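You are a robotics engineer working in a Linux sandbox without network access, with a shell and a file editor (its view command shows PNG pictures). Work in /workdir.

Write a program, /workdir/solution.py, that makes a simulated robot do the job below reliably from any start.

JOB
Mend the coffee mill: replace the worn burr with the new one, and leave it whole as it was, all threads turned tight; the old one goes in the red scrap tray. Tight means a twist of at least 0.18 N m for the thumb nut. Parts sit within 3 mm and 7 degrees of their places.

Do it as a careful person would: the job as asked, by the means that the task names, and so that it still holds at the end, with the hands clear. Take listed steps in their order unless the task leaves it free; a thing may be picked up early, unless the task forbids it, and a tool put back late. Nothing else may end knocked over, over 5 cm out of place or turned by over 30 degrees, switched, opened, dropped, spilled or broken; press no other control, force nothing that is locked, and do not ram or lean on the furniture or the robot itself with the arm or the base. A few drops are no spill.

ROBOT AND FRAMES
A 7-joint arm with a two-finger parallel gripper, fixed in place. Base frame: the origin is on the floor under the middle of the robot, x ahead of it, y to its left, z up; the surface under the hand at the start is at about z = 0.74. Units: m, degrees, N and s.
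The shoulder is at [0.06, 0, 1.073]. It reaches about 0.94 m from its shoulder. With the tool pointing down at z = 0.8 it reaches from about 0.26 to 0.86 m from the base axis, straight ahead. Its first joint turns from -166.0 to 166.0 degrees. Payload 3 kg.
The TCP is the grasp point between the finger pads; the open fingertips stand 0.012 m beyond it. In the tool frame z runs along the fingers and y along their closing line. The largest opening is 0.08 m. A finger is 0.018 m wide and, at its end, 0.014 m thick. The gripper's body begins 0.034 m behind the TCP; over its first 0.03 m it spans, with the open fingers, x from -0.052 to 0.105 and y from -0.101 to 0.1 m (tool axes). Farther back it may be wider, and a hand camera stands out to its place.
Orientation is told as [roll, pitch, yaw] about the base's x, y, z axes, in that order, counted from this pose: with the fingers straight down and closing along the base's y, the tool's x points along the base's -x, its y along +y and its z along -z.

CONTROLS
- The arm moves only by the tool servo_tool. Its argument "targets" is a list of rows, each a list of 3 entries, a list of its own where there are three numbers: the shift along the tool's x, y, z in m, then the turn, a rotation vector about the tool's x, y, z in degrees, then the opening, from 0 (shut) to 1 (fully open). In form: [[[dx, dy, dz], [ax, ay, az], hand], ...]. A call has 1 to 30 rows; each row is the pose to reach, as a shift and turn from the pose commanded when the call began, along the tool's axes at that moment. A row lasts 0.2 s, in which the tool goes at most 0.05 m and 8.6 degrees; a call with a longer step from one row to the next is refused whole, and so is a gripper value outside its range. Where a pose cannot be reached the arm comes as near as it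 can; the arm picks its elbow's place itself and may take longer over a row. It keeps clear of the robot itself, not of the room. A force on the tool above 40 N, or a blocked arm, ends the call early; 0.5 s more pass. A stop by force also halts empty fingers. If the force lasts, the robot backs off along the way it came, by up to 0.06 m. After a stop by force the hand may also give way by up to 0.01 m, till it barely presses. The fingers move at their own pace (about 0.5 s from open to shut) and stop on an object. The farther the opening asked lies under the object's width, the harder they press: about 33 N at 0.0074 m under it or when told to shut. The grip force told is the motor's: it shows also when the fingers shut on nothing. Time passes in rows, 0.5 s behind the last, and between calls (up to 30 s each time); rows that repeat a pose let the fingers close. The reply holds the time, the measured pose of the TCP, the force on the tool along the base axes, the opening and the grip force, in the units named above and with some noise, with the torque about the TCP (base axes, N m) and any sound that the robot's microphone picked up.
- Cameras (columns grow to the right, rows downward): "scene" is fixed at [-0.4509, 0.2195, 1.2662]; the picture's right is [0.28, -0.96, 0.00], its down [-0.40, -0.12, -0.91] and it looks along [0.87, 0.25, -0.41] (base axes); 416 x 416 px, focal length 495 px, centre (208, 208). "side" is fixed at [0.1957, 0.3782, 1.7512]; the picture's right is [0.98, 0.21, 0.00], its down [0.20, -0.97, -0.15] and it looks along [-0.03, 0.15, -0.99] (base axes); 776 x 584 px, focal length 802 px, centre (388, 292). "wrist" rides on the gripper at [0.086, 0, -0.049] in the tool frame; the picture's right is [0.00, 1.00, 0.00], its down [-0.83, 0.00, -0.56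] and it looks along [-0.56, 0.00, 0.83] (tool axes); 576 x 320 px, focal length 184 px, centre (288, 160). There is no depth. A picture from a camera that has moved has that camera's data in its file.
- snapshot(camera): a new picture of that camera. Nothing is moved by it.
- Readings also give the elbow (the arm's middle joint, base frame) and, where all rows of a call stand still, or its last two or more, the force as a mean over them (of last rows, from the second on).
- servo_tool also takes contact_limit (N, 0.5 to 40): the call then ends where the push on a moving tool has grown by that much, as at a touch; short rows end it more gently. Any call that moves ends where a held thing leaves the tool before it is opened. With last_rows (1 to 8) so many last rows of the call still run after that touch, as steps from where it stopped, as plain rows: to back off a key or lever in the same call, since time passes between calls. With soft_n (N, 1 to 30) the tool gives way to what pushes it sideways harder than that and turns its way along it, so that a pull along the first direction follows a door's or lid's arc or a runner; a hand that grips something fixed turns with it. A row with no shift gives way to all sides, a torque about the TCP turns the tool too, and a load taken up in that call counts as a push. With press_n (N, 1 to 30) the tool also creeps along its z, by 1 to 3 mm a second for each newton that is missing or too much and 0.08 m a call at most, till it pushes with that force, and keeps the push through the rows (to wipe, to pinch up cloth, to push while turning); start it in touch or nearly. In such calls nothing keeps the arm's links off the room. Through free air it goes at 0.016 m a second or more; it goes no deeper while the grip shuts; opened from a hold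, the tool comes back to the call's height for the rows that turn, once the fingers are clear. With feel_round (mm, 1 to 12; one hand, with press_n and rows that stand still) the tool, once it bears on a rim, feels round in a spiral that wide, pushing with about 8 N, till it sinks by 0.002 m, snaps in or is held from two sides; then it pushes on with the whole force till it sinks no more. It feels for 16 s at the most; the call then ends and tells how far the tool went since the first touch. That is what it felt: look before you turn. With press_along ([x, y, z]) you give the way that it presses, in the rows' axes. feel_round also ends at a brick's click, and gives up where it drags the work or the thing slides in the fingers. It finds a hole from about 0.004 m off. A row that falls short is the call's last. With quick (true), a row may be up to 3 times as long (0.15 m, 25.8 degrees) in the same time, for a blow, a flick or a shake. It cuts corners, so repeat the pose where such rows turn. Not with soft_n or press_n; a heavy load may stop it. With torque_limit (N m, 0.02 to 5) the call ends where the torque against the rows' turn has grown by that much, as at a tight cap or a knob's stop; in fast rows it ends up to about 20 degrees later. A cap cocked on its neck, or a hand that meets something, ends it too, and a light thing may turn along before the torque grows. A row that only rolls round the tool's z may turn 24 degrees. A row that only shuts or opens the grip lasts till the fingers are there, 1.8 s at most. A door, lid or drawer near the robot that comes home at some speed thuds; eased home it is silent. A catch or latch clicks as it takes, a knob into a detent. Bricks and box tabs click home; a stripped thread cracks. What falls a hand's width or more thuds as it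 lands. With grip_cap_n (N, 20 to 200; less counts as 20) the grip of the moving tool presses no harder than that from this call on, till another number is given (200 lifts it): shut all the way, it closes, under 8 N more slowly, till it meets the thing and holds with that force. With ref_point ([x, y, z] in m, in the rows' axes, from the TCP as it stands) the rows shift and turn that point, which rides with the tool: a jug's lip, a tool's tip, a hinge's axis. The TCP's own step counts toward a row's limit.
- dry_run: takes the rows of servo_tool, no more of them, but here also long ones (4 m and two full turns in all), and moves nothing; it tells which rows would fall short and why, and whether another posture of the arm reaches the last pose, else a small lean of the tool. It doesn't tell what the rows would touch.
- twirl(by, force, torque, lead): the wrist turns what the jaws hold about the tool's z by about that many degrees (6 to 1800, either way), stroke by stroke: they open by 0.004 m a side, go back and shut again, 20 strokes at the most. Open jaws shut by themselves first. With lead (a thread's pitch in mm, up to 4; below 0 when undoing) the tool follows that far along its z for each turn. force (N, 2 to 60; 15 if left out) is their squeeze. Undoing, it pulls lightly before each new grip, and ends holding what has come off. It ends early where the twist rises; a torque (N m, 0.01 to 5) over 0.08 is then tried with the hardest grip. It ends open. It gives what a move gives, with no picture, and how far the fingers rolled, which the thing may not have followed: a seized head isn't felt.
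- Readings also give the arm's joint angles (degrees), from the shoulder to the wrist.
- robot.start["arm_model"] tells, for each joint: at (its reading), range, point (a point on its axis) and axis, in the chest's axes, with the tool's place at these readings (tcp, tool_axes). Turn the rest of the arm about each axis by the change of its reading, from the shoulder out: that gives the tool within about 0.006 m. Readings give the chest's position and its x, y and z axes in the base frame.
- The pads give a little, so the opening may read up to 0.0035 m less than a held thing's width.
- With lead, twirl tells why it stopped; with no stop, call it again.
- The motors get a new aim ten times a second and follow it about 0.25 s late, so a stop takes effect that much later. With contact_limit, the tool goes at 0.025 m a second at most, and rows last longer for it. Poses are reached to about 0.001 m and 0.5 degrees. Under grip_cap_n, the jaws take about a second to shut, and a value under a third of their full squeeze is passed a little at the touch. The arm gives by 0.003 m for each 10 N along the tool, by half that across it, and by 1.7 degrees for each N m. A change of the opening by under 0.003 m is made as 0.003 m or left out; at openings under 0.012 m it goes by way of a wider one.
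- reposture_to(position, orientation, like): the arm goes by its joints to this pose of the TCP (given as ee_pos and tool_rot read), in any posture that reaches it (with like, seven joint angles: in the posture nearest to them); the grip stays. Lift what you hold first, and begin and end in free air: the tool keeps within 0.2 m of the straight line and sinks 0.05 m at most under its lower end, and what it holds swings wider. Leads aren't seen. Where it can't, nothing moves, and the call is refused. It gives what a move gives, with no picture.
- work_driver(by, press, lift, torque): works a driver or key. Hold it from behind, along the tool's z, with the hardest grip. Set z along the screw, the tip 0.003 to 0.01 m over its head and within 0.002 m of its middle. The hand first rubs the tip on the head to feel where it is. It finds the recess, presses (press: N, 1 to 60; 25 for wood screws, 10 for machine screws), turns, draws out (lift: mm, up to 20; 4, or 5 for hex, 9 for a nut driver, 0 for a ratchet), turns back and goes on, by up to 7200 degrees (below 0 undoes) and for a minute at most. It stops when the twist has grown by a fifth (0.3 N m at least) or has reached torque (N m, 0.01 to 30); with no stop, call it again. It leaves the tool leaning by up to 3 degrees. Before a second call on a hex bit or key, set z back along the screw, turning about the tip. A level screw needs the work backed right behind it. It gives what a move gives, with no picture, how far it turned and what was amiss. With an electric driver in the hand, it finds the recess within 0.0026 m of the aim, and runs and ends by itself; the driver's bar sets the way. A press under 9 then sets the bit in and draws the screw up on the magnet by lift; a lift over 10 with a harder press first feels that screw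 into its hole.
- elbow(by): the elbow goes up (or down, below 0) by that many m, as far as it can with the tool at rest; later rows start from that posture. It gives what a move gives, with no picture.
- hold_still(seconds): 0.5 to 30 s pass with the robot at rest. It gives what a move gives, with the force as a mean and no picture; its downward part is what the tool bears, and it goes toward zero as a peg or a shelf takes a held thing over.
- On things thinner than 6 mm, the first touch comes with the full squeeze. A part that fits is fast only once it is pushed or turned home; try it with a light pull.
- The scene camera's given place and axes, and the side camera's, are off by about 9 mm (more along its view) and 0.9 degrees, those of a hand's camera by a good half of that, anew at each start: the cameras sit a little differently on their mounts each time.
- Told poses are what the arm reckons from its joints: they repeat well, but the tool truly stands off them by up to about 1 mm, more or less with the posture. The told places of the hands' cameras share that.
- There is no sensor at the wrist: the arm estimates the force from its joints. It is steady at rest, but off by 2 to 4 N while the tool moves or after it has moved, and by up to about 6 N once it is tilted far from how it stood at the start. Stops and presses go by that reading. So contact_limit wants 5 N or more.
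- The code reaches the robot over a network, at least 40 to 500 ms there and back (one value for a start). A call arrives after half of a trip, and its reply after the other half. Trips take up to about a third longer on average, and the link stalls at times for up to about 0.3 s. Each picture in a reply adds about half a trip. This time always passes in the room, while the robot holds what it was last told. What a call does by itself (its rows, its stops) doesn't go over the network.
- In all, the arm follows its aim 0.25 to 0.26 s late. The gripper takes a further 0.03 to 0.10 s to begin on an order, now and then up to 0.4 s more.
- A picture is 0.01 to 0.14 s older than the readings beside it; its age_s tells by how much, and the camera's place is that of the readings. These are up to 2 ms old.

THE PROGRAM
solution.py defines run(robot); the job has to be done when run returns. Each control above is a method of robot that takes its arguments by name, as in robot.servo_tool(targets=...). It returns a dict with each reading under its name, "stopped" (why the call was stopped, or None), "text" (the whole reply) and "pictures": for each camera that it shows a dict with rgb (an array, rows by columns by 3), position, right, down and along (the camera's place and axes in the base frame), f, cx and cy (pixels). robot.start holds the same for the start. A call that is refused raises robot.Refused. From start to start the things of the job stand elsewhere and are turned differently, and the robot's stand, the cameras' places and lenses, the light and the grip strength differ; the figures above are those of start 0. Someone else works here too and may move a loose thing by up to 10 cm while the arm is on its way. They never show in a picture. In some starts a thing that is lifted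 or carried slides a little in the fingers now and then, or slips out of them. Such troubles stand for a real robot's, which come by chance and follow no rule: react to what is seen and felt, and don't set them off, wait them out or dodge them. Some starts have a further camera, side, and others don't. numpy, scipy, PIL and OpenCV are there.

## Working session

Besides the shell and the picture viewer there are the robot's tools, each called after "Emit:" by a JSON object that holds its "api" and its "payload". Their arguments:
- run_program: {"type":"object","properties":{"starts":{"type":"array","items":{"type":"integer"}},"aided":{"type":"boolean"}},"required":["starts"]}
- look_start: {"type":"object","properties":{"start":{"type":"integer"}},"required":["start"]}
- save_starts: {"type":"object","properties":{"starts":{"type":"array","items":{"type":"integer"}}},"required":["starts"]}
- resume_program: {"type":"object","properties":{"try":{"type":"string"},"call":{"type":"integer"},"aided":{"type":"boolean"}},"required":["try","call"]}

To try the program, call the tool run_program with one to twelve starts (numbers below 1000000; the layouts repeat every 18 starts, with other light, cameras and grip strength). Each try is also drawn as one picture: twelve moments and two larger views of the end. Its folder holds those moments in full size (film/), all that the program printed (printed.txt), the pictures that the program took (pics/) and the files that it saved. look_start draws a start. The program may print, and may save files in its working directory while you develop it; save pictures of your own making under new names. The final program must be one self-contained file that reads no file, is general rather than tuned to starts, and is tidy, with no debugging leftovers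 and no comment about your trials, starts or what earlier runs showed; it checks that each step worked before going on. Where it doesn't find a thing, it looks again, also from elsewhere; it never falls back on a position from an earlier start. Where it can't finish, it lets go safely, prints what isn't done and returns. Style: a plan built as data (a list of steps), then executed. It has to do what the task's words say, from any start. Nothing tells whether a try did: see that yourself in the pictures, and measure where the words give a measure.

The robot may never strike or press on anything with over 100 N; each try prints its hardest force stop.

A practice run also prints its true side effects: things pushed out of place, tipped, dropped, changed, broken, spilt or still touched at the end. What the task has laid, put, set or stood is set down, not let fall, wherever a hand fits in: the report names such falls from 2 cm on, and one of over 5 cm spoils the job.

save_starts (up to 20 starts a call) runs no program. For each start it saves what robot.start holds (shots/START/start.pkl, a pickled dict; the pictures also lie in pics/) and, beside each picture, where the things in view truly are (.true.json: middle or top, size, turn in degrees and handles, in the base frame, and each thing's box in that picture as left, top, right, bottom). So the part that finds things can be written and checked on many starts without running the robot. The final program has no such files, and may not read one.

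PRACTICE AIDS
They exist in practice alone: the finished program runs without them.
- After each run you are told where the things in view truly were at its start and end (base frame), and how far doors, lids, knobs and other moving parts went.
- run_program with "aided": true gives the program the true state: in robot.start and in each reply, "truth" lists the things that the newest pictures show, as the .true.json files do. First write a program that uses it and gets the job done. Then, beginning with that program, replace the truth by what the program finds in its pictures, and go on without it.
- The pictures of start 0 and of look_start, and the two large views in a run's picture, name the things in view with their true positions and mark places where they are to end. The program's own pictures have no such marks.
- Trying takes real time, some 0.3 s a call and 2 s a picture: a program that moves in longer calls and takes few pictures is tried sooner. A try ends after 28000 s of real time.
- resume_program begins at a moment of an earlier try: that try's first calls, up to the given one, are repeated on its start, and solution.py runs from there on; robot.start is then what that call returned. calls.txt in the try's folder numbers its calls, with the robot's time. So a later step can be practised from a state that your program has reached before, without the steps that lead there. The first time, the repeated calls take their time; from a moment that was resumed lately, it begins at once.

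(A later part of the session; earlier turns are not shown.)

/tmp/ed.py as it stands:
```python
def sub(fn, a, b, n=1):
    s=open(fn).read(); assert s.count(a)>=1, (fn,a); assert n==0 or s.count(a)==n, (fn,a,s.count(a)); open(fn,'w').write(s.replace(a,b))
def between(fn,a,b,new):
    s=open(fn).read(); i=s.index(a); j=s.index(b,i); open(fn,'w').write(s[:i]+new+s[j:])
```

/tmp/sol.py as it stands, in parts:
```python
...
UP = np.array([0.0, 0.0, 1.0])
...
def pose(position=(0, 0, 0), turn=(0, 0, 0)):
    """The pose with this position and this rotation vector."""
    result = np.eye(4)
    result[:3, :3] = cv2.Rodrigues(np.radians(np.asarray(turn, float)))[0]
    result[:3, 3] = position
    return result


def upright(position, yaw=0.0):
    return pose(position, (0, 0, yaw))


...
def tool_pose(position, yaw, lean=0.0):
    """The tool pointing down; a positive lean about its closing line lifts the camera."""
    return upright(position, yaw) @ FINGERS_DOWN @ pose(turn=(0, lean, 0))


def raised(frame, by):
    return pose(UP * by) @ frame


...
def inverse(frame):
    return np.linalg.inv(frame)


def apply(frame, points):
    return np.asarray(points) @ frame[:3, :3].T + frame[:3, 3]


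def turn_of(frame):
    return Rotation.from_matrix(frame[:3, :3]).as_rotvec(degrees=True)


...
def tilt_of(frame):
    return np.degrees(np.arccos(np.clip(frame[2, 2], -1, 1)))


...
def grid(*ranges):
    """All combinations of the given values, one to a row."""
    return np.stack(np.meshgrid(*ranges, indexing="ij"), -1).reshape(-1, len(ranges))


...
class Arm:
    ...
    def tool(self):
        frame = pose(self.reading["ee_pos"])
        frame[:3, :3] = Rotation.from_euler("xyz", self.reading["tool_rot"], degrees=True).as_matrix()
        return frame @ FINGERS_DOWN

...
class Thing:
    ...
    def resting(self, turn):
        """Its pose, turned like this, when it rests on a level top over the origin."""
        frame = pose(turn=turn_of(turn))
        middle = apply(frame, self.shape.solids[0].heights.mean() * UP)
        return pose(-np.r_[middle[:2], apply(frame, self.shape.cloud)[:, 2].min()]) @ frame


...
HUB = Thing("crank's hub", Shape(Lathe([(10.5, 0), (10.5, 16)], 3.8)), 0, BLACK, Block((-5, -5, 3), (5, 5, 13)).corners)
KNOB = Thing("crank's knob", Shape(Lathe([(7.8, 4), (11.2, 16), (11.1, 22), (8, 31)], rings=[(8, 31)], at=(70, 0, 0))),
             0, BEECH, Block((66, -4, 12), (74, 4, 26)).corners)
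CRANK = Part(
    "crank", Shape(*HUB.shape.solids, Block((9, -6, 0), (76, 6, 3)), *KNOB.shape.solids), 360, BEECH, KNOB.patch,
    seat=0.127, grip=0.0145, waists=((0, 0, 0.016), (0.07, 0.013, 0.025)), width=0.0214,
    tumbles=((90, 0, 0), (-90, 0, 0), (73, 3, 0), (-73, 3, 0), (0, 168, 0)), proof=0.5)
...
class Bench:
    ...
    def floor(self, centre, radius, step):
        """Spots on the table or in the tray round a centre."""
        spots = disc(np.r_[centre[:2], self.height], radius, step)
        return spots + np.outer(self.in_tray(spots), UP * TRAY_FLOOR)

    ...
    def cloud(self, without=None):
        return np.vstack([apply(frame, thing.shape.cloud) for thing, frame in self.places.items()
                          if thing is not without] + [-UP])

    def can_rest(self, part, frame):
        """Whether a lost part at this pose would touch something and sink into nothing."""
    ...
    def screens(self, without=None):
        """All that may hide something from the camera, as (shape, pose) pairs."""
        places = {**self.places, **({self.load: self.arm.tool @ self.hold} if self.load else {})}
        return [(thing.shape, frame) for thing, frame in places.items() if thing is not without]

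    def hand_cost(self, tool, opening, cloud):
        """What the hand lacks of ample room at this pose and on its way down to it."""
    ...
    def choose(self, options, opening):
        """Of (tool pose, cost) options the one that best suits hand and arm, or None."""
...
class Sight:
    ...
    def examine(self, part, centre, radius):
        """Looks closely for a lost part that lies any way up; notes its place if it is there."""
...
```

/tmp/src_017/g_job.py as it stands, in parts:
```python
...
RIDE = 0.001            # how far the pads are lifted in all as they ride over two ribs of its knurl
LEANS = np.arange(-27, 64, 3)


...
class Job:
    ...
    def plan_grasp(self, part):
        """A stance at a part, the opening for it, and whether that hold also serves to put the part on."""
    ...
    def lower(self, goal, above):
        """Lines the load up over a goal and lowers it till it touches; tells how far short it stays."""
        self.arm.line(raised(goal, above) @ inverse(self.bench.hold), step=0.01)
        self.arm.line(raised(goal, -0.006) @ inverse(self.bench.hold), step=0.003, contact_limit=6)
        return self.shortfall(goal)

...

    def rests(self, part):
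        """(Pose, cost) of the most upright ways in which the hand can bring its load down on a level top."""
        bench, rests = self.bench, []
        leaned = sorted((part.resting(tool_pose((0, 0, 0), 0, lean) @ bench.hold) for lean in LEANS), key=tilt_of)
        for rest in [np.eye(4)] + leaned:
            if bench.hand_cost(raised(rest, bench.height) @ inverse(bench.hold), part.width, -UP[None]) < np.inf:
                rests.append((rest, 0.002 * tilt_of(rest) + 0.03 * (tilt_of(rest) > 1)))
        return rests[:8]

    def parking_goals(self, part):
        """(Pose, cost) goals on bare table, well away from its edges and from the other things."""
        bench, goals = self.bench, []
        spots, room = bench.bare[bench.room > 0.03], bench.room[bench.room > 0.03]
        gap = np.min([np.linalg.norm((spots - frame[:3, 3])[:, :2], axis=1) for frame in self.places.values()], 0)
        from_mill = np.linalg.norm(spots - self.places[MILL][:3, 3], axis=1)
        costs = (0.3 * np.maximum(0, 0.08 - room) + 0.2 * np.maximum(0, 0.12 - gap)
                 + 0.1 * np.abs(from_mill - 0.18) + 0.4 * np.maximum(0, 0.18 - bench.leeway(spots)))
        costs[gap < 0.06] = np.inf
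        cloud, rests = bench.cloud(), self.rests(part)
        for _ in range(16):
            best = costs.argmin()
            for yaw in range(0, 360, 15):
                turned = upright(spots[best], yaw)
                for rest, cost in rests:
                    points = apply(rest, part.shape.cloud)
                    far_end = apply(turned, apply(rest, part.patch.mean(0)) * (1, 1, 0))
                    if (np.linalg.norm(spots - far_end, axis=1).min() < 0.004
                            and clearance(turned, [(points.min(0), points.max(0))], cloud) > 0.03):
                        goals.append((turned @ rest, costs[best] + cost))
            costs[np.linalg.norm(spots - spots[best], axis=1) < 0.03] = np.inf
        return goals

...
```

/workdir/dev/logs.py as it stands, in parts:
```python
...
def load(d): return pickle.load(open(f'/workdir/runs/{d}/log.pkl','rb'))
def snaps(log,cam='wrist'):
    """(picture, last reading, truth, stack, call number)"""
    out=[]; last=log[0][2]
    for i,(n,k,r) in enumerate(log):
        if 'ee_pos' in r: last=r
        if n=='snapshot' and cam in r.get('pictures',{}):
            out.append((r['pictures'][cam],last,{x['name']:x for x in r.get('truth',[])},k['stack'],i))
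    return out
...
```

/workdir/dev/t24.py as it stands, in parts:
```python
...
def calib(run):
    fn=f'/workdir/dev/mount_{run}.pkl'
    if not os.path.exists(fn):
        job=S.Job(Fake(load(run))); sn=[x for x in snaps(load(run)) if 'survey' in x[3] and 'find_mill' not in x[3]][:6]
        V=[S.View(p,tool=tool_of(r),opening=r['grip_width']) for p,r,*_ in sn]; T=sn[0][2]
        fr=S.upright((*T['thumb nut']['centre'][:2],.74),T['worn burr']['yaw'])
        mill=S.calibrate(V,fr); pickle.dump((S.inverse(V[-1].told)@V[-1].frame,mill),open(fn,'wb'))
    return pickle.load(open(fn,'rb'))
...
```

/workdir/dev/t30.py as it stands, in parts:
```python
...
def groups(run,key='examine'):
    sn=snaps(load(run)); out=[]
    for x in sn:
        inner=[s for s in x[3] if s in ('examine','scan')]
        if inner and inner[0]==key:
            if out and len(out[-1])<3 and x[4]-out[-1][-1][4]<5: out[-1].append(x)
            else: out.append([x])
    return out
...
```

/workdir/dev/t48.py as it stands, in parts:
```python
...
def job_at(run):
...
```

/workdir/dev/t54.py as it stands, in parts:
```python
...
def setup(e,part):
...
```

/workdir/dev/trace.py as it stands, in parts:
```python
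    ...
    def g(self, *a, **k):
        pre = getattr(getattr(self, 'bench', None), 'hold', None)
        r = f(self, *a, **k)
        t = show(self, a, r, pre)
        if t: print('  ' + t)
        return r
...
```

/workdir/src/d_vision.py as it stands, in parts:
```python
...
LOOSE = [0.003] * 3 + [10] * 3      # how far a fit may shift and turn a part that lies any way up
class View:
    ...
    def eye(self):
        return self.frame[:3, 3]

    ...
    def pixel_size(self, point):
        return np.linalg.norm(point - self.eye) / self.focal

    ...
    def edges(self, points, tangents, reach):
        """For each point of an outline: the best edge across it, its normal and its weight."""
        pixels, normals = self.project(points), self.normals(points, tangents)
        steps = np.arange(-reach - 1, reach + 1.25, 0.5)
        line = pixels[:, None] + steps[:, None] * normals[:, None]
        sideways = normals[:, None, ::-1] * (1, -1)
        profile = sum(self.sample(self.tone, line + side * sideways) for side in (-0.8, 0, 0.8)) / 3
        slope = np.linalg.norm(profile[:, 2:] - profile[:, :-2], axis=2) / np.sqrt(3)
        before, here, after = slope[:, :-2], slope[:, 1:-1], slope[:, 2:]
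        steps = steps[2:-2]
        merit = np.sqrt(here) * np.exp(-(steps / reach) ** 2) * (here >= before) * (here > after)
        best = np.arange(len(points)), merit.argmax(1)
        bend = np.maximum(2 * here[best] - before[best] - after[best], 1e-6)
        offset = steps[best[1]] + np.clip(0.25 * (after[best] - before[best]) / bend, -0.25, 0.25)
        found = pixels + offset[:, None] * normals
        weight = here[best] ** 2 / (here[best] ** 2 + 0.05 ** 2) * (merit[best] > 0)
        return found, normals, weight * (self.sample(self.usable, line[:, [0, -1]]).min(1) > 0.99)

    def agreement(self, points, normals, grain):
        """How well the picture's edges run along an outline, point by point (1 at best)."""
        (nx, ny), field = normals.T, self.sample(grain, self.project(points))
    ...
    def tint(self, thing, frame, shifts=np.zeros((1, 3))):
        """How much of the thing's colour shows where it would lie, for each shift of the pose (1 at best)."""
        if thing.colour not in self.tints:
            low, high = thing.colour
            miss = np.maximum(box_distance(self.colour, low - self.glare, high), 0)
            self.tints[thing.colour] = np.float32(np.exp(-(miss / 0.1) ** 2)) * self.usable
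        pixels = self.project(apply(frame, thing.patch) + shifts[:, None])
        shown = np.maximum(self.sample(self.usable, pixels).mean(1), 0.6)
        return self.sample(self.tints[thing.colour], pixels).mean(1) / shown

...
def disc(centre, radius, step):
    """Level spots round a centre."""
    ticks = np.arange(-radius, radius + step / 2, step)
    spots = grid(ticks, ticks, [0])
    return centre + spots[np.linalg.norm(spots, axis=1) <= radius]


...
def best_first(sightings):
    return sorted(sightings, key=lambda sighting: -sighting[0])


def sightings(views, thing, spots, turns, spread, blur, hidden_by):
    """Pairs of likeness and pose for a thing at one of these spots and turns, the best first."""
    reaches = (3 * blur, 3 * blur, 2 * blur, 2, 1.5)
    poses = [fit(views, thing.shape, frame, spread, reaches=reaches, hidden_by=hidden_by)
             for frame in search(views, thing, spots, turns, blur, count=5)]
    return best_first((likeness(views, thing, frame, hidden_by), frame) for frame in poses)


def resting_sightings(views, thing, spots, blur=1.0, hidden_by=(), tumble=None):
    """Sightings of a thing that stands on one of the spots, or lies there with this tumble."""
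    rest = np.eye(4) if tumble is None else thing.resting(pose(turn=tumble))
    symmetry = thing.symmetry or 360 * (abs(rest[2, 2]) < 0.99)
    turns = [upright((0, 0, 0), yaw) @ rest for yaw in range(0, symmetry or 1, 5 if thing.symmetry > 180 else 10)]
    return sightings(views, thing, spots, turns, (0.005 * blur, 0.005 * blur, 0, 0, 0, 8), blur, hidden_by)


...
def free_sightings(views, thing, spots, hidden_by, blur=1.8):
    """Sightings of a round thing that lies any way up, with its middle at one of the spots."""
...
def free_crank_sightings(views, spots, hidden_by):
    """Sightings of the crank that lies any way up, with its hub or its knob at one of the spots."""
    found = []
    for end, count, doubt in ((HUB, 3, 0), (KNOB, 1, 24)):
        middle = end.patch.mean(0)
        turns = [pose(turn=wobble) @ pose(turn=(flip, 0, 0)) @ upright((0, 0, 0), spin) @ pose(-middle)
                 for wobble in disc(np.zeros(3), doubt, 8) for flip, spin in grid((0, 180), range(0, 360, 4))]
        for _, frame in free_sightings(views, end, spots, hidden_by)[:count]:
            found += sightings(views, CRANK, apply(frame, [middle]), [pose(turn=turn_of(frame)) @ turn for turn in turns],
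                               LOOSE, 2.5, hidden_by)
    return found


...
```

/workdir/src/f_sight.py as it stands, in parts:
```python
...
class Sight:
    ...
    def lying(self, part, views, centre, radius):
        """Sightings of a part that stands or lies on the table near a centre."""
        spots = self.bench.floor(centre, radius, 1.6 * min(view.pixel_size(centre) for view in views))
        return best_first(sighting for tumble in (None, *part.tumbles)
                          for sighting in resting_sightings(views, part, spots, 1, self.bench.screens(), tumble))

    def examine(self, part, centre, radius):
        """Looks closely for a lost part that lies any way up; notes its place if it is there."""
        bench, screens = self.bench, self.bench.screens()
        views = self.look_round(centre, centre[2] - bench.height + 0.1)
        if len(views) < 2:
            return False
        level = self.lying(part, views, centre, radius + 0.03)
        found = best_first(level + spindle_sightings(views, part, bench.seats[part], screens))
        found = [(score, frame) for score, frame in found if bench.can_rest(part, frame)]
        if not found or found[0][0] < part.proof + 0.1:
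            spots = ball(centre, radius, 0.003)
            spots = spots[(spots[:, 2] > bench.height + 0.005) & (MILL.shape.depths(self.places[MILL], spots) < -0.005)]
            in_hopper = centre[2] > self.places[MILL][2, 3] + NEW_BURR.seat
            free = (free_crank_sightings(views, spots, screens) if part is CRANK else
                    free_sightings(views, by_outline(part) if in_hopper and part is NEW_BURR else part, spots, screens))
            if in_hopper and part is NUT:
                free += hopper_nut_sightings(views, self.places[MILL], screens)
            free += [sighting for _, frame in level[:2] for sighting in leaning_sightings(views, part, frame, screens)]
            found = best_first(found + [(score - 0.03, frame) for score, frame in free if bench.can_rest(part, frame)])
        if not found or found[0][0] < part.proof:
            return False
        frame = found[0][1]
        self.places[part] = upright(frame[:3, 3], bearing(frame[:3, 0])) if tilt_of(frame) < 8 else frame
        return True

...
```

View /workdir/dev/z.png

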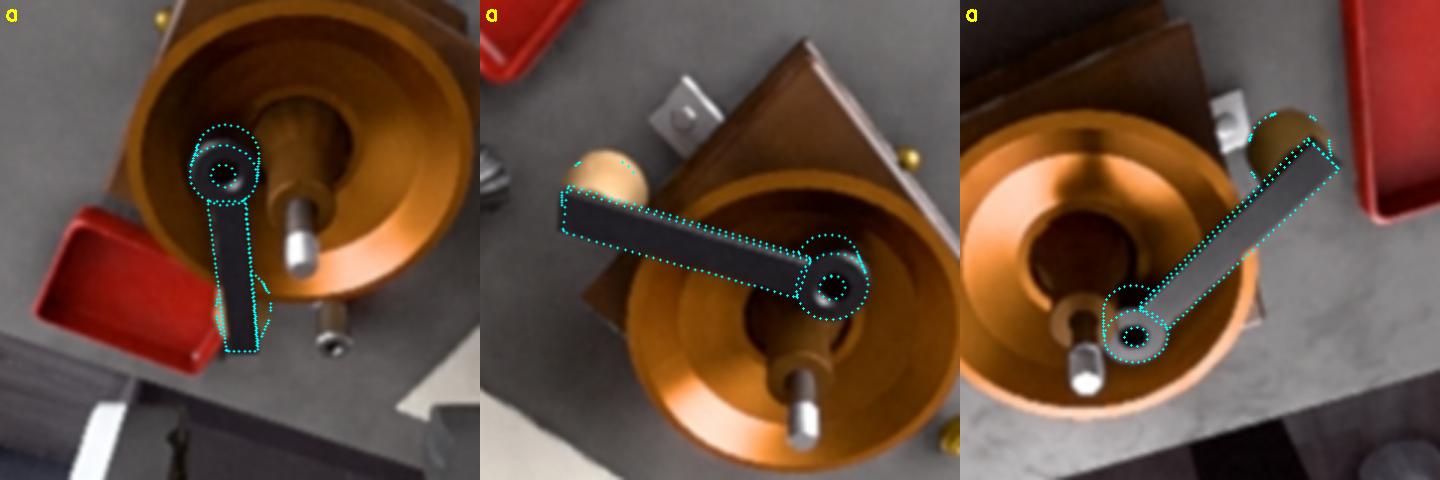

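```bash
cd /workdir/src; python - <<'EOF'
import sys; sys.path.insert(0,'/tmp')
from ed import *
sub('d_vision.py','''        if thing.colour not in self.tints:
''','''        if thing is CRANK and tilt_of(frame) > 150:      # its arm hides its knob
            return np.ones(len(shifts))
        if thing.colour not in self.tints:
''')
between('d_vision.py','''    for end, count, doubt in ((HUB''','''    return found


def leaning''','''    for end, doubts in ((HUB, (32, 0, 0)), (KNOB, (24,))):
        middle = end.patch.mean(0)
        for (_, frame), doubt in zip(free_sightings(views, end, spots, hidden_by), doubts):
            turns = [pose(turn=turn_of(frame)) @ pose(turn=wobble) @ pose(turn=(flip, 0, 0)) @ upright((0, 0, 0), spin)
                     @ pose(-middle) for wobble in disc(np.zeros(3), doubt, 8) for flip, spin in grid((0, 180), range(0, 360, 4))]
            found += sightings(views, CRANK, apply(frame, [middle]), turns, LOOSE, 2.5, hidden_by)
''')
between('g_job.py','''    def rests(self, part):''','''    def parking_goals''','''    def rests(self, part):
        """(Pose, cost) of the most upright ways in which the hand can bring its load down on a level top.

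        A part that would only tip back onto its head is turned farther, and let go just above the top.
        """
        bench = self.bench
        leaned = sorted((part.resting(tool_pose((0, 0, 0), 0, lean) @ bench.hold) for lean in LEANS), key=tilt_of)
        for gap in (0, 0.004, 0.008, 0.012):
            rests = [rest for rest in [np.eye(4)] + leaned if np.isfinite(bench.hand_cost(
                raised(rest, bench.height + gap) @ inverse(bench.hold), part.width, -UP[None]))]
            if rests and tilt_of(rests[0]) < TIPPING:
                break
        return [(raised(rest, gap and gap + OVERSHOOT), 0.002 * tilt + 0.03 * (tilt > 1) + 0.05 * (tilt > TIPPING))
                for rest, tilt in zip(rests[:8], map(tilt_of, rests))]

''')
sub('g_job.py',"raised(goal, -0.006) @","raised(goal, -OVERSHOOT) @")
sub('g_job.py',"LEANS = np.arange(-27, 64, 3)\n","""OVERSHOOT = 0.006       # how far under its goal a load is aimed, to be sure that it touches
TIPPING = 108           # the tilt up to which a part comes to lie on its side rather than on its head
LEANS = np.arange(-27, 64, 3)
""")
EOF
cd ../dev; cat > t60.py <<'EOF'
from t48 import *
for run in ('017_start12','016_start62','016_start55'):
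  job,_=job_at(run); b=job.bench; mill=job.places[S.MILL]
  for part,tumble in ((S.NUT,(0,180,0)),(S.CRANK,(0,168,0))):
    job,_=job_at(run); b=job.bench
    st,op,ok=job.plan_grasp(part); b.hold=S.inverse(st.tool)@job.places.pop(part); b.load=part
    s=b.choose([(g@S.inverse(b.hold),c) for g,c in job.parking_goals(part)],op); at=(s.tool@b.hold)
    b.load=None; job.places[part]=at@part.resting(S.pose(turn=tumble))
    t=time.time(); st,op,ok=job.plan_grasp(part); b.hold=S.inverse(st.tool)@job.places.pop(part); b.load=part
    R=job.rests(part)
    s=b.choose([(g@S.inverse(b.hold),c) for g,c in job.parking_goals(part)],op); g=s.tool@b.hold
    print(run,part.name,'lean %.0f'%np.degrees(np.arcsin(st.tool[2,0])),[(round(S.tilt_of(r)),round(c,3)) for r,c in R],'-> lean %.0f tilt %.0f gap %.4f'%(np.degrees(np.arcsin(s.tool[2,0])),S.tilt_of(g),S.apply(g,part.shape.cloud)[:,2].min()-.74-.006),'%.0fs'%(time.time()-t),flush=True)
EOF
cat > t61.py <<'EOF'
from t54 import *
mid=(S.CRANK.shape.cloud.min(0)+S.CRANK.shape.cloud.max(0))/2
for run,call in (('017_start12',284),('016_start56',123),('017_start10',164),('017_start6',283),('014_start41',114),('016_start58',129),('017_start1',165)):
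    e=[e for e in G if e['run']==run and e['call']==call][0]
    job,V=setup(e,S.CRANK); x=e['now'].get('mill crank'); t=time.time()
    ok=job.sight.examine(S.CRANK,e['mill'][:3,3]+(0,0,.11),.06); f=job.places.get(S.CRANK)
    print(run,ok,[(round(float(a),2),round(S.tilt_of(f))) for a,f in last[0][:3]],f is not None and np.round(S.apply(f,mid),3),x and (x['centre'],x['tilt']),'%.0fs'%(time.time()-t),flush=True)
EOF
(timeout 570 python t60.py > /tmp/a0.txt 2>&1 & timeout 570 python t61.py > /tmp/a1.txt 2>&1; wait); cat /tmp/a0.txt /tmp/a1.txt
```

```text
017_start12 thumb nut lean -24 [(105, np.float64(0.24)), (108, np.float64(0.296)), (111, np.float64(0.302)), (114, np.float64(0.308)), (117, np.float64(0.314)), (120, np.float64(0.32)), (123, np.float64(0.326)), (126, np.float64(0.332))] -> lean 51 tilt 105 gap 0.0080 23s
017_start12 crank lean -21 [(84, np.float64(0.199)), (87, np.float64(0.205)), (90, np.float64(0.211)), (93, np.float64(0.217)), (96, np.float64(0.223)), (99, np.float64(0.229)), (102, np.float64(0.235)), (105, np.float64(0.241))] -> lean 63 tilt 84 gap -0.0060 83s
016_start62 thumb nut lean -21 [(105, np.float64(0.24)), (108, np.float64(0.296)), (111, np.float64(0.302)), (114, np.float64(0.308)), (117, np.float64(0.314)), (120, np.float64(0.32)), (123, np.float64(0.326)), (126, np.float64(0.332))] -> lean 54 tilt 105 gap 0.0120 22s
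016_start62 crank lean -27 [(78, np.float64(0.186)), (81, np.float64(0.192)), (84, np.float64(0.198)), (87, np.float64(0.204)), (90, np.float64(0.21)), (93, np.float64(0.216)), (96, np.float64(0.222)), (99, np.float64(0.228))] -> lean 63 tilt 78 gap -0.0060 37s
016_start55 thumb nut lean -18 [(108, np.float64(0.296)), (111, np.float64(0.302)), (114, np.float64(0.308)), (117, np.float64(0.314)), (120, np.float64(0.32)), (123, np.float64(0.326)), (126, np.float64(0.332)), (129, np.float64(0.338))] -> lean 54 tilt 108 gap 0.0120 40s
016_start55 crank lean -24 [(81, np.float64(0.192)), (84, np.float64(0.198)), (87, np.float64(0.204)), (90, np.float64(0.21)), (93, np.float64(0.216)), (96, np.float64(0.222)), (99, np.float64(0.228)), (102, np.float64(0.234))] -> lean 63 tilt 81 gap -0.0060 81s
017_start12 True [(0.66, 178), (0.18, 90), (0.16, 2)] [ 0.666 -0.012  0.836] ([0.666, -0.01, 0.836], 177) 196s
016_start56 True [(0.58, 111), (0.15, 2), (0.13, 3)] [0.336 0.519 0.821] ([0.336, 0.519, 0.82], 112) 189s
```

```bash
cd /workdir/src; python - <<'EOF'
import sys; sys.path.insert(0,'/tmp')
from ed import *
between('d_vision.py','''    found = []
    for end, doubts in ((HUB''','''    return found


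def leaning''','''    found, ends = [], {end: free_sightings(views, end, spots, hidden_by) for end in (HUB, KNOB)}
    for end, count, doubt in ((HUB, 3, 0), (KNOB, 1, 24), (HUB, 1, 32)):
        middle = end.patch.mean(0)
        turns = [pose(turn=wobble) @ pose(turn=(flip, 0, 0)) @ upright((0, 0, 0), spin) @ pose(-middle)
                 for wobble in disc(np.zeros(3), doubt, 8) for flip, spin in grid((0, 180), range(0, 360, 4))]
        for _, frame in ends[end][:count]:
            found += sightings(views, CRANK, apply(frame, [middle]), [pose(turn=turn_of(frame)) @ turn for turn in turns],
                               LOOSE, 2.5, hidden_by)
        if any(score > CRANK.proof + 0.1 for score, _ in found):
            break
''')
sub('g_job.py','TIPPING = 108 ','TIPPING = 110 ')
EOF
cd ../dev; cat > t62.py <<'EOF'
from t54 import *
import cProfile,pstats
e=[e for e in G if e['run']=='017_start12' and e['call']==284][0]
job,V=setup(e,S.CRANK)
pr=cProfile.Profile(); pr.enable(); ok=job.sight.examine(S.CRANK,e['mill'][:3,3]+(0,0,.11),.06); pr.disable(); print(ok)
pstats.Stats(pr).sort_stats('cumtime').print_stats(28)
EOF
python t62.py | cut -c1-150 | head -50
```

```text
True
         30714844 function calls (30714765 primitive calls) in 197.436 seconds

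   Ordered by: cumulative time
   List reduced from 249 to 28 due to restriction <28>

   ncalls  tottime  percall  cumtime  percall filename:lineno(function)
        1    0.004    0.004  197.436  197.436 /tmp/sol.py:1018(examine)
       16    0.001    0.000  191.851   11.991 /tmp/sol.py:733(sightings)
       16   16.670    1.042  184.251   11.516 /tmp/sol.py:627(search)
        1    0.436    0.436   95.736   95.736 /tmp/sol.py:778(free_crank_sightings)
    27868    0.965    0.000   93.302    0.003 /tmp/sol.py:579(outline)
    19/13    0.000    0.000   91.018    7.001 /workdir/dev/t33.py:16(bf)
   100/33    0.001    0.000   91.018    2.758 {built-in method builtins.sorted}
    19/13    0.000    0.000   91.018    7.001 /tmp/sol.py:729(best_first)
        1    0.000    0.000   90.705   90.705 /tmp/sol.py:1012(lying)
       31    0.000    0.000   90.700    2.926 /tmp/sol.py:1015(<genexpr>)
        6    0.002    0.000   90.700   15.117 /tmp/sol.py:741(resting_sightings)
    27868    1.782    0.000   88.641    0.003 /tmp/sol.py:421(outline)
   397810   14.188    0.000   40.540    0.000 /tmp/sol.py:336(lines)
    27133    6.153    0.000   35.013    0.001 /tmp/sol.py:602(agreement)
   132213   21.231    0.000   32.707    0.000 /tmp/sol.py:549(project)
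   522398   16.850    0.000   31.740    0.000 /tmp/sol.py:296(segment)
    48219    4.360    0.000   27.819    0.001 /tmp/sol.py:607(tint)
    31396    1.257    0.000   25.950    0.001 /tmp/sol.py:411(hides)
   116119    2.775    0.000   20.443    0.000 /tmp/sol.py:563(sample)
    57598    7.123    0.000   19.572    0.000 /tmp/sol.py:319(blocks)
    26202    0.902    0.000   18.517    0.001 /tmp/sol.py:372(lines)
   116119   13.852    0.000   13.852    0.000 {remap}
   239753    3.153    0.000   10.458    0.000 /tmp/sol.py:79(heading)
        2    0.013    0.007    8.948    4.474 /tmp/sol.py:757(free_sightings)
    27868    1.269    0.000    8.558    0.000 /tmp/sol.py:555(normals)
```

```bash
cd /workdir/src; python - <<'EOF'
import sys; sys.path.insert(0,'/tmp')
from ed import *
between('f_sight.py','''        spots = self.bench.floor(centre, radius, 1.6 * min(view.pixel_size(centre) for view in views))
        return best_first(sighting''','''    def examine''','''        found, step = [], 1.6 * min(view.pixel_size(centre) for view in views)
        for tumble in ((0, 0, 0), *part.tumbles):
            blur = 2.5 if hides_its_colour(part, pose(turn=tumble)) else 1
            spots = self.bench.floor(centre, radius, blur * step)
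            found += resting_sightings(views, part, spots, blur, self.bench.screens(), tumble)
        return best_first(found)

''')
sub('d_vision.py','''        if thing is CRANK and tilt_of(frame) > 150:      # its arm hides its knob
''','''        if hides_its_colour(thing, frame):
''')
sub('d_vision.py','''hidden_by=(), tumble=None):''','''hidden_by=(), tumble=(0, 0, 0)):''')
sub('d_vision.py','''    rest = np.eye(4) if tumble is None else thing.resting(pose(turn=tumble))''','''    rest = thing.resting(pose(turn=tumble)) if any(tumble) else np.eye(4)''')
open('c_things.py','a').write('''

def hides_its_colour(thing, frame):
    """Whether this is the crank upside down, with its arm over its knob."""
    return thing is CRANK and tilt_of(frame) > 150
''')
EOF
tail -12 c_things.py; cd ../dev; cat > t63.py <<'EOF'
from t54 import *
mid=(S.CRANK.shape.cloud.min(0)+S.CRANK.shape.cloud.max(0))/2
for run in sys.argv[1:]:
  mount,mill=calib(run); sn=snaps(load(run)); n=0
  for g in groups(run,'scan'):
    T={};now={}
    for x in sn:
        if x[4]<=g[-1][4]: T.update(x[2])
    for x in g: now.update(x[2])
    x=now.get('mill crank'); c=np.mean([y[1]['ee_pos'] for y in g],0); c[2]=.74
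    if not x or np.linalg.norm(c[:2]-x['centre'][:2])>.2 or x['tilt']<10 or n>1: continue
    n+=1
    job,V=setup(dict(mill=mill,mount=mount,T=T,now=now,g=[(p,r) for p,r,*_ in g]),S.CRANK); t=time.time()
    f=[(s,fr) for s,fr in job.sight.lying(S.CRANK,V,c,.2) if job.bench.can_rest(S.CRANK,fr)]
    print(run,g[0][4],x['tilt'],x['centre'][2],[(round(float(s),2),round(S.tilt_of(fr)),round(float(np.linalg.norm(S.apply(fr,mid)-x['centre'])),3)) for s,fr in f[:4]],'%.0fs'%(time.time()-t),flush=True)
EOF
(timeout 570 python t63.py 017_start1 017_start2 017_start3 017_start4 > /tmp/a0.txt 2>&1 & timeout 570 python t63.py 017_start5 017_start6 017_start7 017_start8 017_start10 > /tmp/a1.txt 2>&1; wait); cat /tmp/a0.txt /tmp/a1.txt
```

```text
    seat=0.082, grip=0.043, waists=((0, 0.023, 0.045),), width=0.0194, tumbles=((0, 98, 0),), proof=0.39)
WORN_BURR = replace(NEW_BURR, name="worn burr", colour=BROWN)


def by_outline(part):
    """The part without its colour, which glare or the mirrored hopper can hide; only the nut is too plain for that."""
    return part if part is NUT else replace(part, colour=ANY_COLOUR)


def hides_its_colour(thing, frame):
    """Whether this is the crank upside down, with its arm over its knob."""
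    return thing is CRANK and tilt_of(frame) > 150
017_start1 174 163 0.748 [(0.3, 90, 0.121), (0.24, 73, 0.082), (0.24, 0, 0.145), (0.23, 73, 0.125)] 305s
017_start5 176 90 0.751 [(0.6, 90, 0.001), (0.58, 73, 0.002), (0.37, 0, 0.008), (0.33, 73, 0.006)] 166s
017_start6 180 90 0.752 [(0.62, 90, 0.001), (0.58, 73, 0.001), (0.45, 73, 0.003), (0.42, 0, 0.008)] 166s
```

```bash
cd /workdir/dev; cat > t64.py <<'EOF'
from t54 import *
mid=(S.CRANK.shape.cloud.min(0)+S.CRANK.shape.cloud.max(0))/2
run,call=sys.argv[1],int(sys.argv[2])
mount,mill=calib(run); sn=snaps(load(run)); n=0
for g in groups(run,'scan'):
    if g[0][4]!=call: continue
    T={};now={}
    for x in sn:
        if x[4]<=g[-1][4]: T.update(x[2])
    for x in g: now.update(x[2])
    x=now.get('mill crank'); c=np.mean([y[1]['ee_pos'] for y in g],0); c[2]=.74
    job,V=setup(dict(mill=mill,mount=mount,T=T,now=now,g=[(p,r) for p,r,*_ in g]),S.CRANK); 
    step=1.6*min(v.pixel_size(c) for v in V)
    for tumble,blur in (((0,168,0),2.5),((0,168,0),4),((90,0,0),1),((90,0,0),2)):
        t=time.time(); f=S.resting_sightings(V,S.CRANK,job.bench.floor(c,.2,blur*step),blur,job.bench.screens(),tumble)
        print(run,tumble,blur,x['tilt'],[(round(float(s),2),round(S.tilt_of(fr)),round(float(np.linalg.norm(S.apply(fr,mid)-x['centre'])),3)) for s,fr in f[:4]],'%.0fs'%(time.time()-t),flush=True)
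EOF
(timeout 570 python t64.py 017_start1 182 > /tmp/a0.txt 2>&1 & timeout 570 python t64.py 017_start5 176 > /tmp/a1.txt 2>&1; wait); cat /tmp/a0.txt /tmp/a1.txt; nproc; uptime; ps aux --sort=-%cpu | head -5 | cut -c1-200
```

```text
017_start1 (0, 168, 0) 2.5 163 [(0.45, 168, 0.168), (0.41, 168, 0.168), (0.4, 168, 0.119), (0.25, 168, 0.071)] 12s
017_start1 (0, 168, 0) 4 163 [(0.45, 168, 0.169), (0.42, 168, 0.169), (0.41, 168, 0.119), (0.31, 168, 0.074)] 10s
017_start1 (90, 0, 0) 1 163 [(0.27, 90, 0.146), (0.25, 90, 0.181), (0.23, 90, 0.109), (0.23, 90, 0.123)] 51s
017_start1 (90, 0, 0) 2 163 [(0.34, 90, 0.074), (0.27, 90, 0.146), (0.25, 90, 0.18), (0.23, 90, 0.123)] 11s
017_start5 (0, 168, 0) 2.5 90 [(0.45, 168, 0.087), (0.38, 168, 0.089), (0.37, 168, 0.173), (0.29, 168, 0.175)] 11s
017_start5 (0, 168, 0) 4 90 [(0.44, 168, 0.092), (0.4, 168, 0.091), (0.34, 168, 0.134), (0.32, 168, 0.133)] 8s
017_start5 (90, 0, 0) 1 90 [(0.6, 90, 0.001), (0.39, 90, 0.095), (0.28, 90, 0.005), (0.26, 90, 0.011)] 33s
017_start5 (90, 0, 0) 2 90 [(0.62, 90, 0.001), (0.41, 90, 0.089), (0.17, 90, 0.082), (0.09, 90, 0.164)] 10s
2
 05:50:51 up 14:29,  0 users,  load average: 3.43, 3.95, 3.40
USER       PID %CPU %MEM    VSZ   RSS TTY      STAT START   TIME COMMAND
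root      6531  1.4  0.0      0     0 ?        I    02:52   2:39 [kdamond.0]
root         1  0.6  0.3  68120 13880 ?        S<Ll Dec26   5:22 /process_api --firecracker-init --addr 0.0.0.0:2024 --max-ws-buffer-size 32768 --block-local-connections --log-vsock-port 5002 --contro
root        43  0.0  0.0      0     0 ?        SN   Dec26   0:19 [khugepaged]
```

```bash
cd /workdir/src; python - <<'EOF'
import sys; sys.path.insert(0,'/tmp')
from ed import *
between('f_sight.py','''        found, step = [], 1.6''','''    def examine''','''        blur = 2 if part is CRANK else 1
        spots = self.bench.floor(centre, radius, 1.6 * blur * min(view.pixel_size(centre) for view in views))
        return best_first(sighting for tumble in (None, *part.tumbles)
                          for sighting in resting_sightings(views, part, spots, blur, self.bench.screens(), tumble))

''')
sub('d_vision.py','''        if hides_its_colour(thing, frame):
            return np.ones(len(shifts))
''','''        if thing is CRANK and tilt_of(frame) > 150:      # its arm hides its knob
            return np.full(len(shifts), 0.68)
''')
sub('d_vision.py','''hidden_by=(), tumble=(0, 0, 0)):''','''hidden_by=(), tumble=None):''')
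sub('d_vision.py','''    rest = thing.resting(pose(turn=tumble)) if any(tumble) else np.eye(4)''','''    rest = np.eye(4) if tumble is None else thing.resting(pose(turn=tumble))''')
s=open('c_things.py').read(); open('c_things.py','w').write(s[:s.index('\n\ndef hides_its_colour')])
EOF
cd ../dev; cat > t65.py <<'EOF'
from t54 import *
mid=(S.CRANK.shape.cloud.min(0)+S.CRANK.shape.cloud.max(0))/2
k=int(sys.argv[1]); H=[e for e in G if not e['hop'] and 'mill crank' in e['now'] and np.linalg.norm(e['c'][:2]-e['now']['mill crank']['centre'][:2])<.05 and e['now']['mill crank']['centre'][2]<.8]
for e in H[k::2]:
    job,V=setup(e,S.CRANK); x=e['now']['mill crank']; t=time.time()
    if len(V)<2: continue
    f=[(s,fr) for s,fr in job.sight.lying(S.CRANK,V,e['c'],.055) if job.bench.can_rest(S.CRANK,fr)]
    print(e['run'],e['call'],x['tilt'],x['centre'][2],[(round(float(s),2),round(S.tilt_of(fr)),round(float(np.linalg.norm(S.apply(fr,mid)-x['centre'])),3)) for s,fr in f[:3]],'%.0fs'%(time.time()-t),flush=True)
EOF
export OMP_NUM_THREADS=1 OPENBLAS_NUM_THREADS=1; (timeout 500 python t65.py 0 > /tmp/a0.txt 2>&1 & timeout 500 python t65.py 1 > /tmp/a1.txt 2>&1; wait); sort /tmp/a0.txt /tmp/a1.txt
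```

```text
013_start18 174 125 0.757 [(0.28, 90, 0.003), (0.25, 90, 0.019), (0.24, 73, 0.002)] 16s
013_start18 224 125 0.757 [(0.34, 73, 0.002), (0.29, 90, 0.005), (0.27, 168, 0.015)] 14s
013_start18 250 72 0.753 [(0.56, 73, 0.0), (0.46, 90, 0.002), (0.28, 73, 0.017)] 13s
013_start19 122 0 0.755 [(0.6, 0, 0.001), (0.37, 73, 0.007), (0.3, 0, 0.011)] 13s
013_start20 251 72 0.753 [(0.59, 73, 0.001), (0.48, 90, 0.002), (0.39, 90, 0.01)] 14s
013_start20 302 72 0.753 [(0.58, 73, 0.001), (0.52, 90, 0.002), (0.32, 0, 0.005)] 15s
013_start20 328 72 0.753 [(0.65, 73, 0.001), (0.45, 90, 0.002), (0.31, 0, 0.007)] 10s
013_start20 344 72 0.753 [(0.64, 73, 0.001), (0.43, 90, 0.002), (0.31, 0, 0.009)] 13s
013_start20 370 72 0.753 [(0.65, 73, 0.001), (0.45, 90, 0.003), (0.32, 0, 0.008)] 11s
013_start20 403 72 0.753 [(0.62, 73, 0.001), (0.43, 90, 0.002), (0.3, 0, 0.005)] 10s
013_start20 421 72 0.753 [(0.66, 73, 0.001), (0.45, 90, 0.002), (0.32, 0, 0.008)] 10s
013_start20 505 72 0.753 [(0.64, 73, 0.001), (0.42, 90, 0.002), (0.33, 0, 0.005)] 12s
013_start20 528 0 0.755 [(0.75, 0, 0.001), (0.3, 90, 0.008), (0.29, 0, 0.014)] 11s
013_start24 116 0 0.755 [(0.55, 0, 0.001), (0.32, 73, 0.007), (0.31, 0, 0.011)] 11s
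013_start26 126 0 0.755 [(0.64, 0, 0.001), (0.44, 73, 0.003), (0.32, 90, 0.004)] 8s
014_start41 137 0 0.755 [(0.75, 0, 0.001), (0.33, 73, 0.006), (0.31, 73, 0.006)] 10s
015_start42 136 90 0.751 [(0.7, 90, 0.001), (0.51, 73, 0.002), (0.32, 0, 0.009)] 11s
015_start42 162 0 0.755 [(0.72, 0, 0.001), (0.28, 0, 0.01), (0.28, 73, 0.004)] 11s
016_start42 214 90 0.751 [(0.69, 90, 0.001), (0.54, 73, 0.003), (0.38, 0, 0.007)] 11s
016_start42 239 0 0.755 [(0.74, 0, 0.001), (0.3, 168, 0.023), (0.29, 73, 0.005)] 12s
016_start54 150 90 0.752 [(0.55, 90, 0.002), (0.48, 73, 0.002), (0.38, 90, 0.005)] 11s
016_start54 177 90 0.751 [(0.62, 90, 0.001), (0.6, 73, 0.003), (0.42, 0, 0.005)] 11s
016_start54 201 90 0.751 [(0.63, 90, 0.001), (0.53, 73, 0.003), (0.35, 0, 0.006)] 9s
016_start54 229 90 0.751 [(0.62, 90, 0.001), (0.49, 73, 0.003), (0.39, 0, 0.005)] 10s
016_start54 254 0 0.755 [(0.57, 0, 0.001), (0.3, 73, 0.006), (0.26, 73, 0.006)] 10s
017_start10 209 0 0.755 [(0.64, 0, 0.002), (0.23, 73, 0.005), (0.23, 0, 0.013)] 12s
017_start10 243 72 0.753 [(0.53, 73, 0.001), (0.33, 90, 0.002), (0.28, 90, 0.012)] 15s
017_start10 281 72 0.753 [(0.51, 73, 0.0), (0.44, 90, 0.002), (0.28, 168, 0.035)] 13s
017_start4 182 90 0.751 [(0.65, 90, 0.001), (0.51, 73, 0.002), (0.31, 0, 0.008)] 12s
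017_start4 210 72 0.753 [(0.65, 73, 0.001), (0.38, 90, 0.002), (0.27, 0, 0.005)] 12s
017_start4 235 0 0.755 [(0.72, 0, 0.002), (0.3, 73, 0.005), (0.28, 0, 0.01)] 13s
017_start4 266 72 0.756 [(0.54, 73, 0.004), (0.5, 90, 0.005), (0.3, 0, 0.005)] 13s
017_start4 294 90 0.751 [(0.57, 90, 0.002), (0.44, 73, 0.002), (0.28, 0, 0.008)] 12s
017_start4 317 90 0.751 [(0.68, 90, 0.001), (0.56, 73, 0.003), (0.24, 90, 0.008)] 11s
017_start4 340 72 0.753 [(0.7, 73, 0.001), (0.48, 90, 0.002), (0.33, 73, 0.009)] 10s
017_start4 364 0 0.755 [(0.71, 0, 0.002), (0.29, 0, 0.009), (0.27, 73, 0.006)] 10s
017_start5 183 90 0.751 [(0.69, 90, 0.001), (0.53, 73, 0.002), (0.26, 90, 0.007)] 11s
017_start5 206 0 0.755 [(0.74, 0, 0.001), (0.36, 73, 0.006), (0.32, 90, 0.006)] 12s
017_start5 235 0 0.755 [(0.68, 0, 0.001), (0.28, 73, 0.006), (0.25, 73, 0.004)] 13s
017_start6 217 72 0.753 [(0.71, 73, 0.002), (0.48, 90, 0.003), (0.37, 0, 0.004)] 12s
017_start6 241 0 0.755 [(0.78, 0, 0.002), (0.33, 90, 0.005), (0.32, 73, 0.004)] 11s
017_start6 308 0 0.755 [(0.64, 0, 0.003), (0.27, 73, 0.004), (0.26, 0, 0.012)] 11s
017_start7 195 90 0.751 [(0.23, 73, 0.029), (0.22, 90, 0.002), (0.21, 90, 0.026)] 13s
017_start7 223 0 0.755 [(0.64, 0, 0.001), (0.29, 73, 0.005), (0.26, 90, 0.007)] 9s
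```

```bash
cd /workdir/dev; grep -a -A14 "drop crank 1" ../runs/017_start7/printed.txt | grep -v '^$' | cut -c1-200; cat > t66.py <<'EOF'
from t54 import *
e=[e for e in G if e['run']=='017_start7' and e['call']==195][0]
job,V=setup(e,S.CRANK); x=e['now']['mill crank']; print(x,e['c'],[(t.name,np.round(f[:3,3],3)) for t,f in job.places.items()])
for blur in (1,2):
    sp=job.bench.floor(e['c'],.055,1.6*blur*min(v.pixel_size(e['c']) for v in V))
    for tu in S.CRANK.tumbles[:2]:
        f=S.resting_sightings(V,S.CRANK,sp,blur,job.bench.screens(),tu)
        print(blur,tu,[(round(float(s),2),bool(job.bench.can_rest(S.CRANK,fr))) for s,fr in f[:3]])
EOF
python t66.py
```

```text
# drop crank 1 344.9   plan_grasp stance 0.011 sw0 lean-0 [0.12  0.58  0.882]
  on spindle crank 1.8 -1.0
  carry stance 0.000 sw0 lean-0 [0.157 0.572 0.923]
  SLIP crank at 0.037 from mill, z 0.182 clock 392.3 TRUE c[0.253, 0.582, 0.753] t77 y-139.0
DROP crank r 0.038 -> r 0.136 z 0.011 t90
  examine crank [(0.3, 90), (0.24, 73), (0.2, 90)] NO TRUE c[0.256, 0.58, 0.751] t90 y-140.0
  lying crank [(0.55, 90), (0.52, 73), (0.4, 90)] (0.2723 0.6147 0.7513 t90 y-140)
  examine crank [(0.59, 90), (0.56, 90), (0.56, 90)] ('(0.2728 0.6145 0.7513 t90 y-140)', array([0.2559, 0.5797, 0.7513])) TRUE c[0.256, 0.58, 0.751] t90 y-140.0
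  plan_grasp None
  plan_grasp stance 0.135 sw0 lean-6 [0.238 0.551 0.76 ]
  carry stance 0.128 sw0 lean60 [0.064 0.69  0.771]
  hold moved [0.  0.4 0.8] [-0.   0.8 -0.3]
  short 0.8 (goal tilt 24)
  examine crank [(0.63, 0), (0.29, 0), (0.28, 73)] ('(0.0597 0.7600 0.7401 t0 y-94)', array([0.0571, 0.7247, 0.7556])) TRUE c[0.057, 0.725, 0.755] t0 y-94.0
  plan_grasp stance 0.017 sw0 lean-0 [0.06  0.76  0.755]
{'name': 'mill crank', 'centre': [0.256, 0.58, 0.751], 'size': [0.092, 0.022, 0.031], 'yaw': -140.0, 'tilt': 90, 'foot_top_z': [0.74, 0.762]} [0.25383333 0.54266667 0.7514    ] [('mill', array([0.12, 0.58, 0.74])), ('scrap tray', array([0.061, 0.439, 0.74 ])), ('new burr', array([0.201, 0.712, 0.74 ])), ('worn burr', array([0.12 , 0.579, 0.822]))]
1 (90, 0, 0) [(0.22, True), (0.22, True), (0.21, True)]
1 (-90, 0, 0) [(0.18, True), (0.16, True), (0.15, True)]
2 (90, 0, 0) [(0.22, True), (0.21, True), (0.19, True)]
2 (-90, 0, 0) [(0.19, True), (0.16, True), (0.15, True)]
```

```bash
cd /workdir; rm -rf /tmp/src_018; cp -r src /tmp/src_018; cat src/*.py > solution.py; python -c "import ast;ast.parse(open('solution.py').read())"; python -m pyflakes solution.py 2>&1 | head; awk 'length>125{print FILENAME": "FNR": "length}' solution.py; grep -n "truth\|pickle\|open(" solution.py; wc solution.py
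```

```text
python3.13: No module named pyflakes
 1600  9434 79314 solution.py
```

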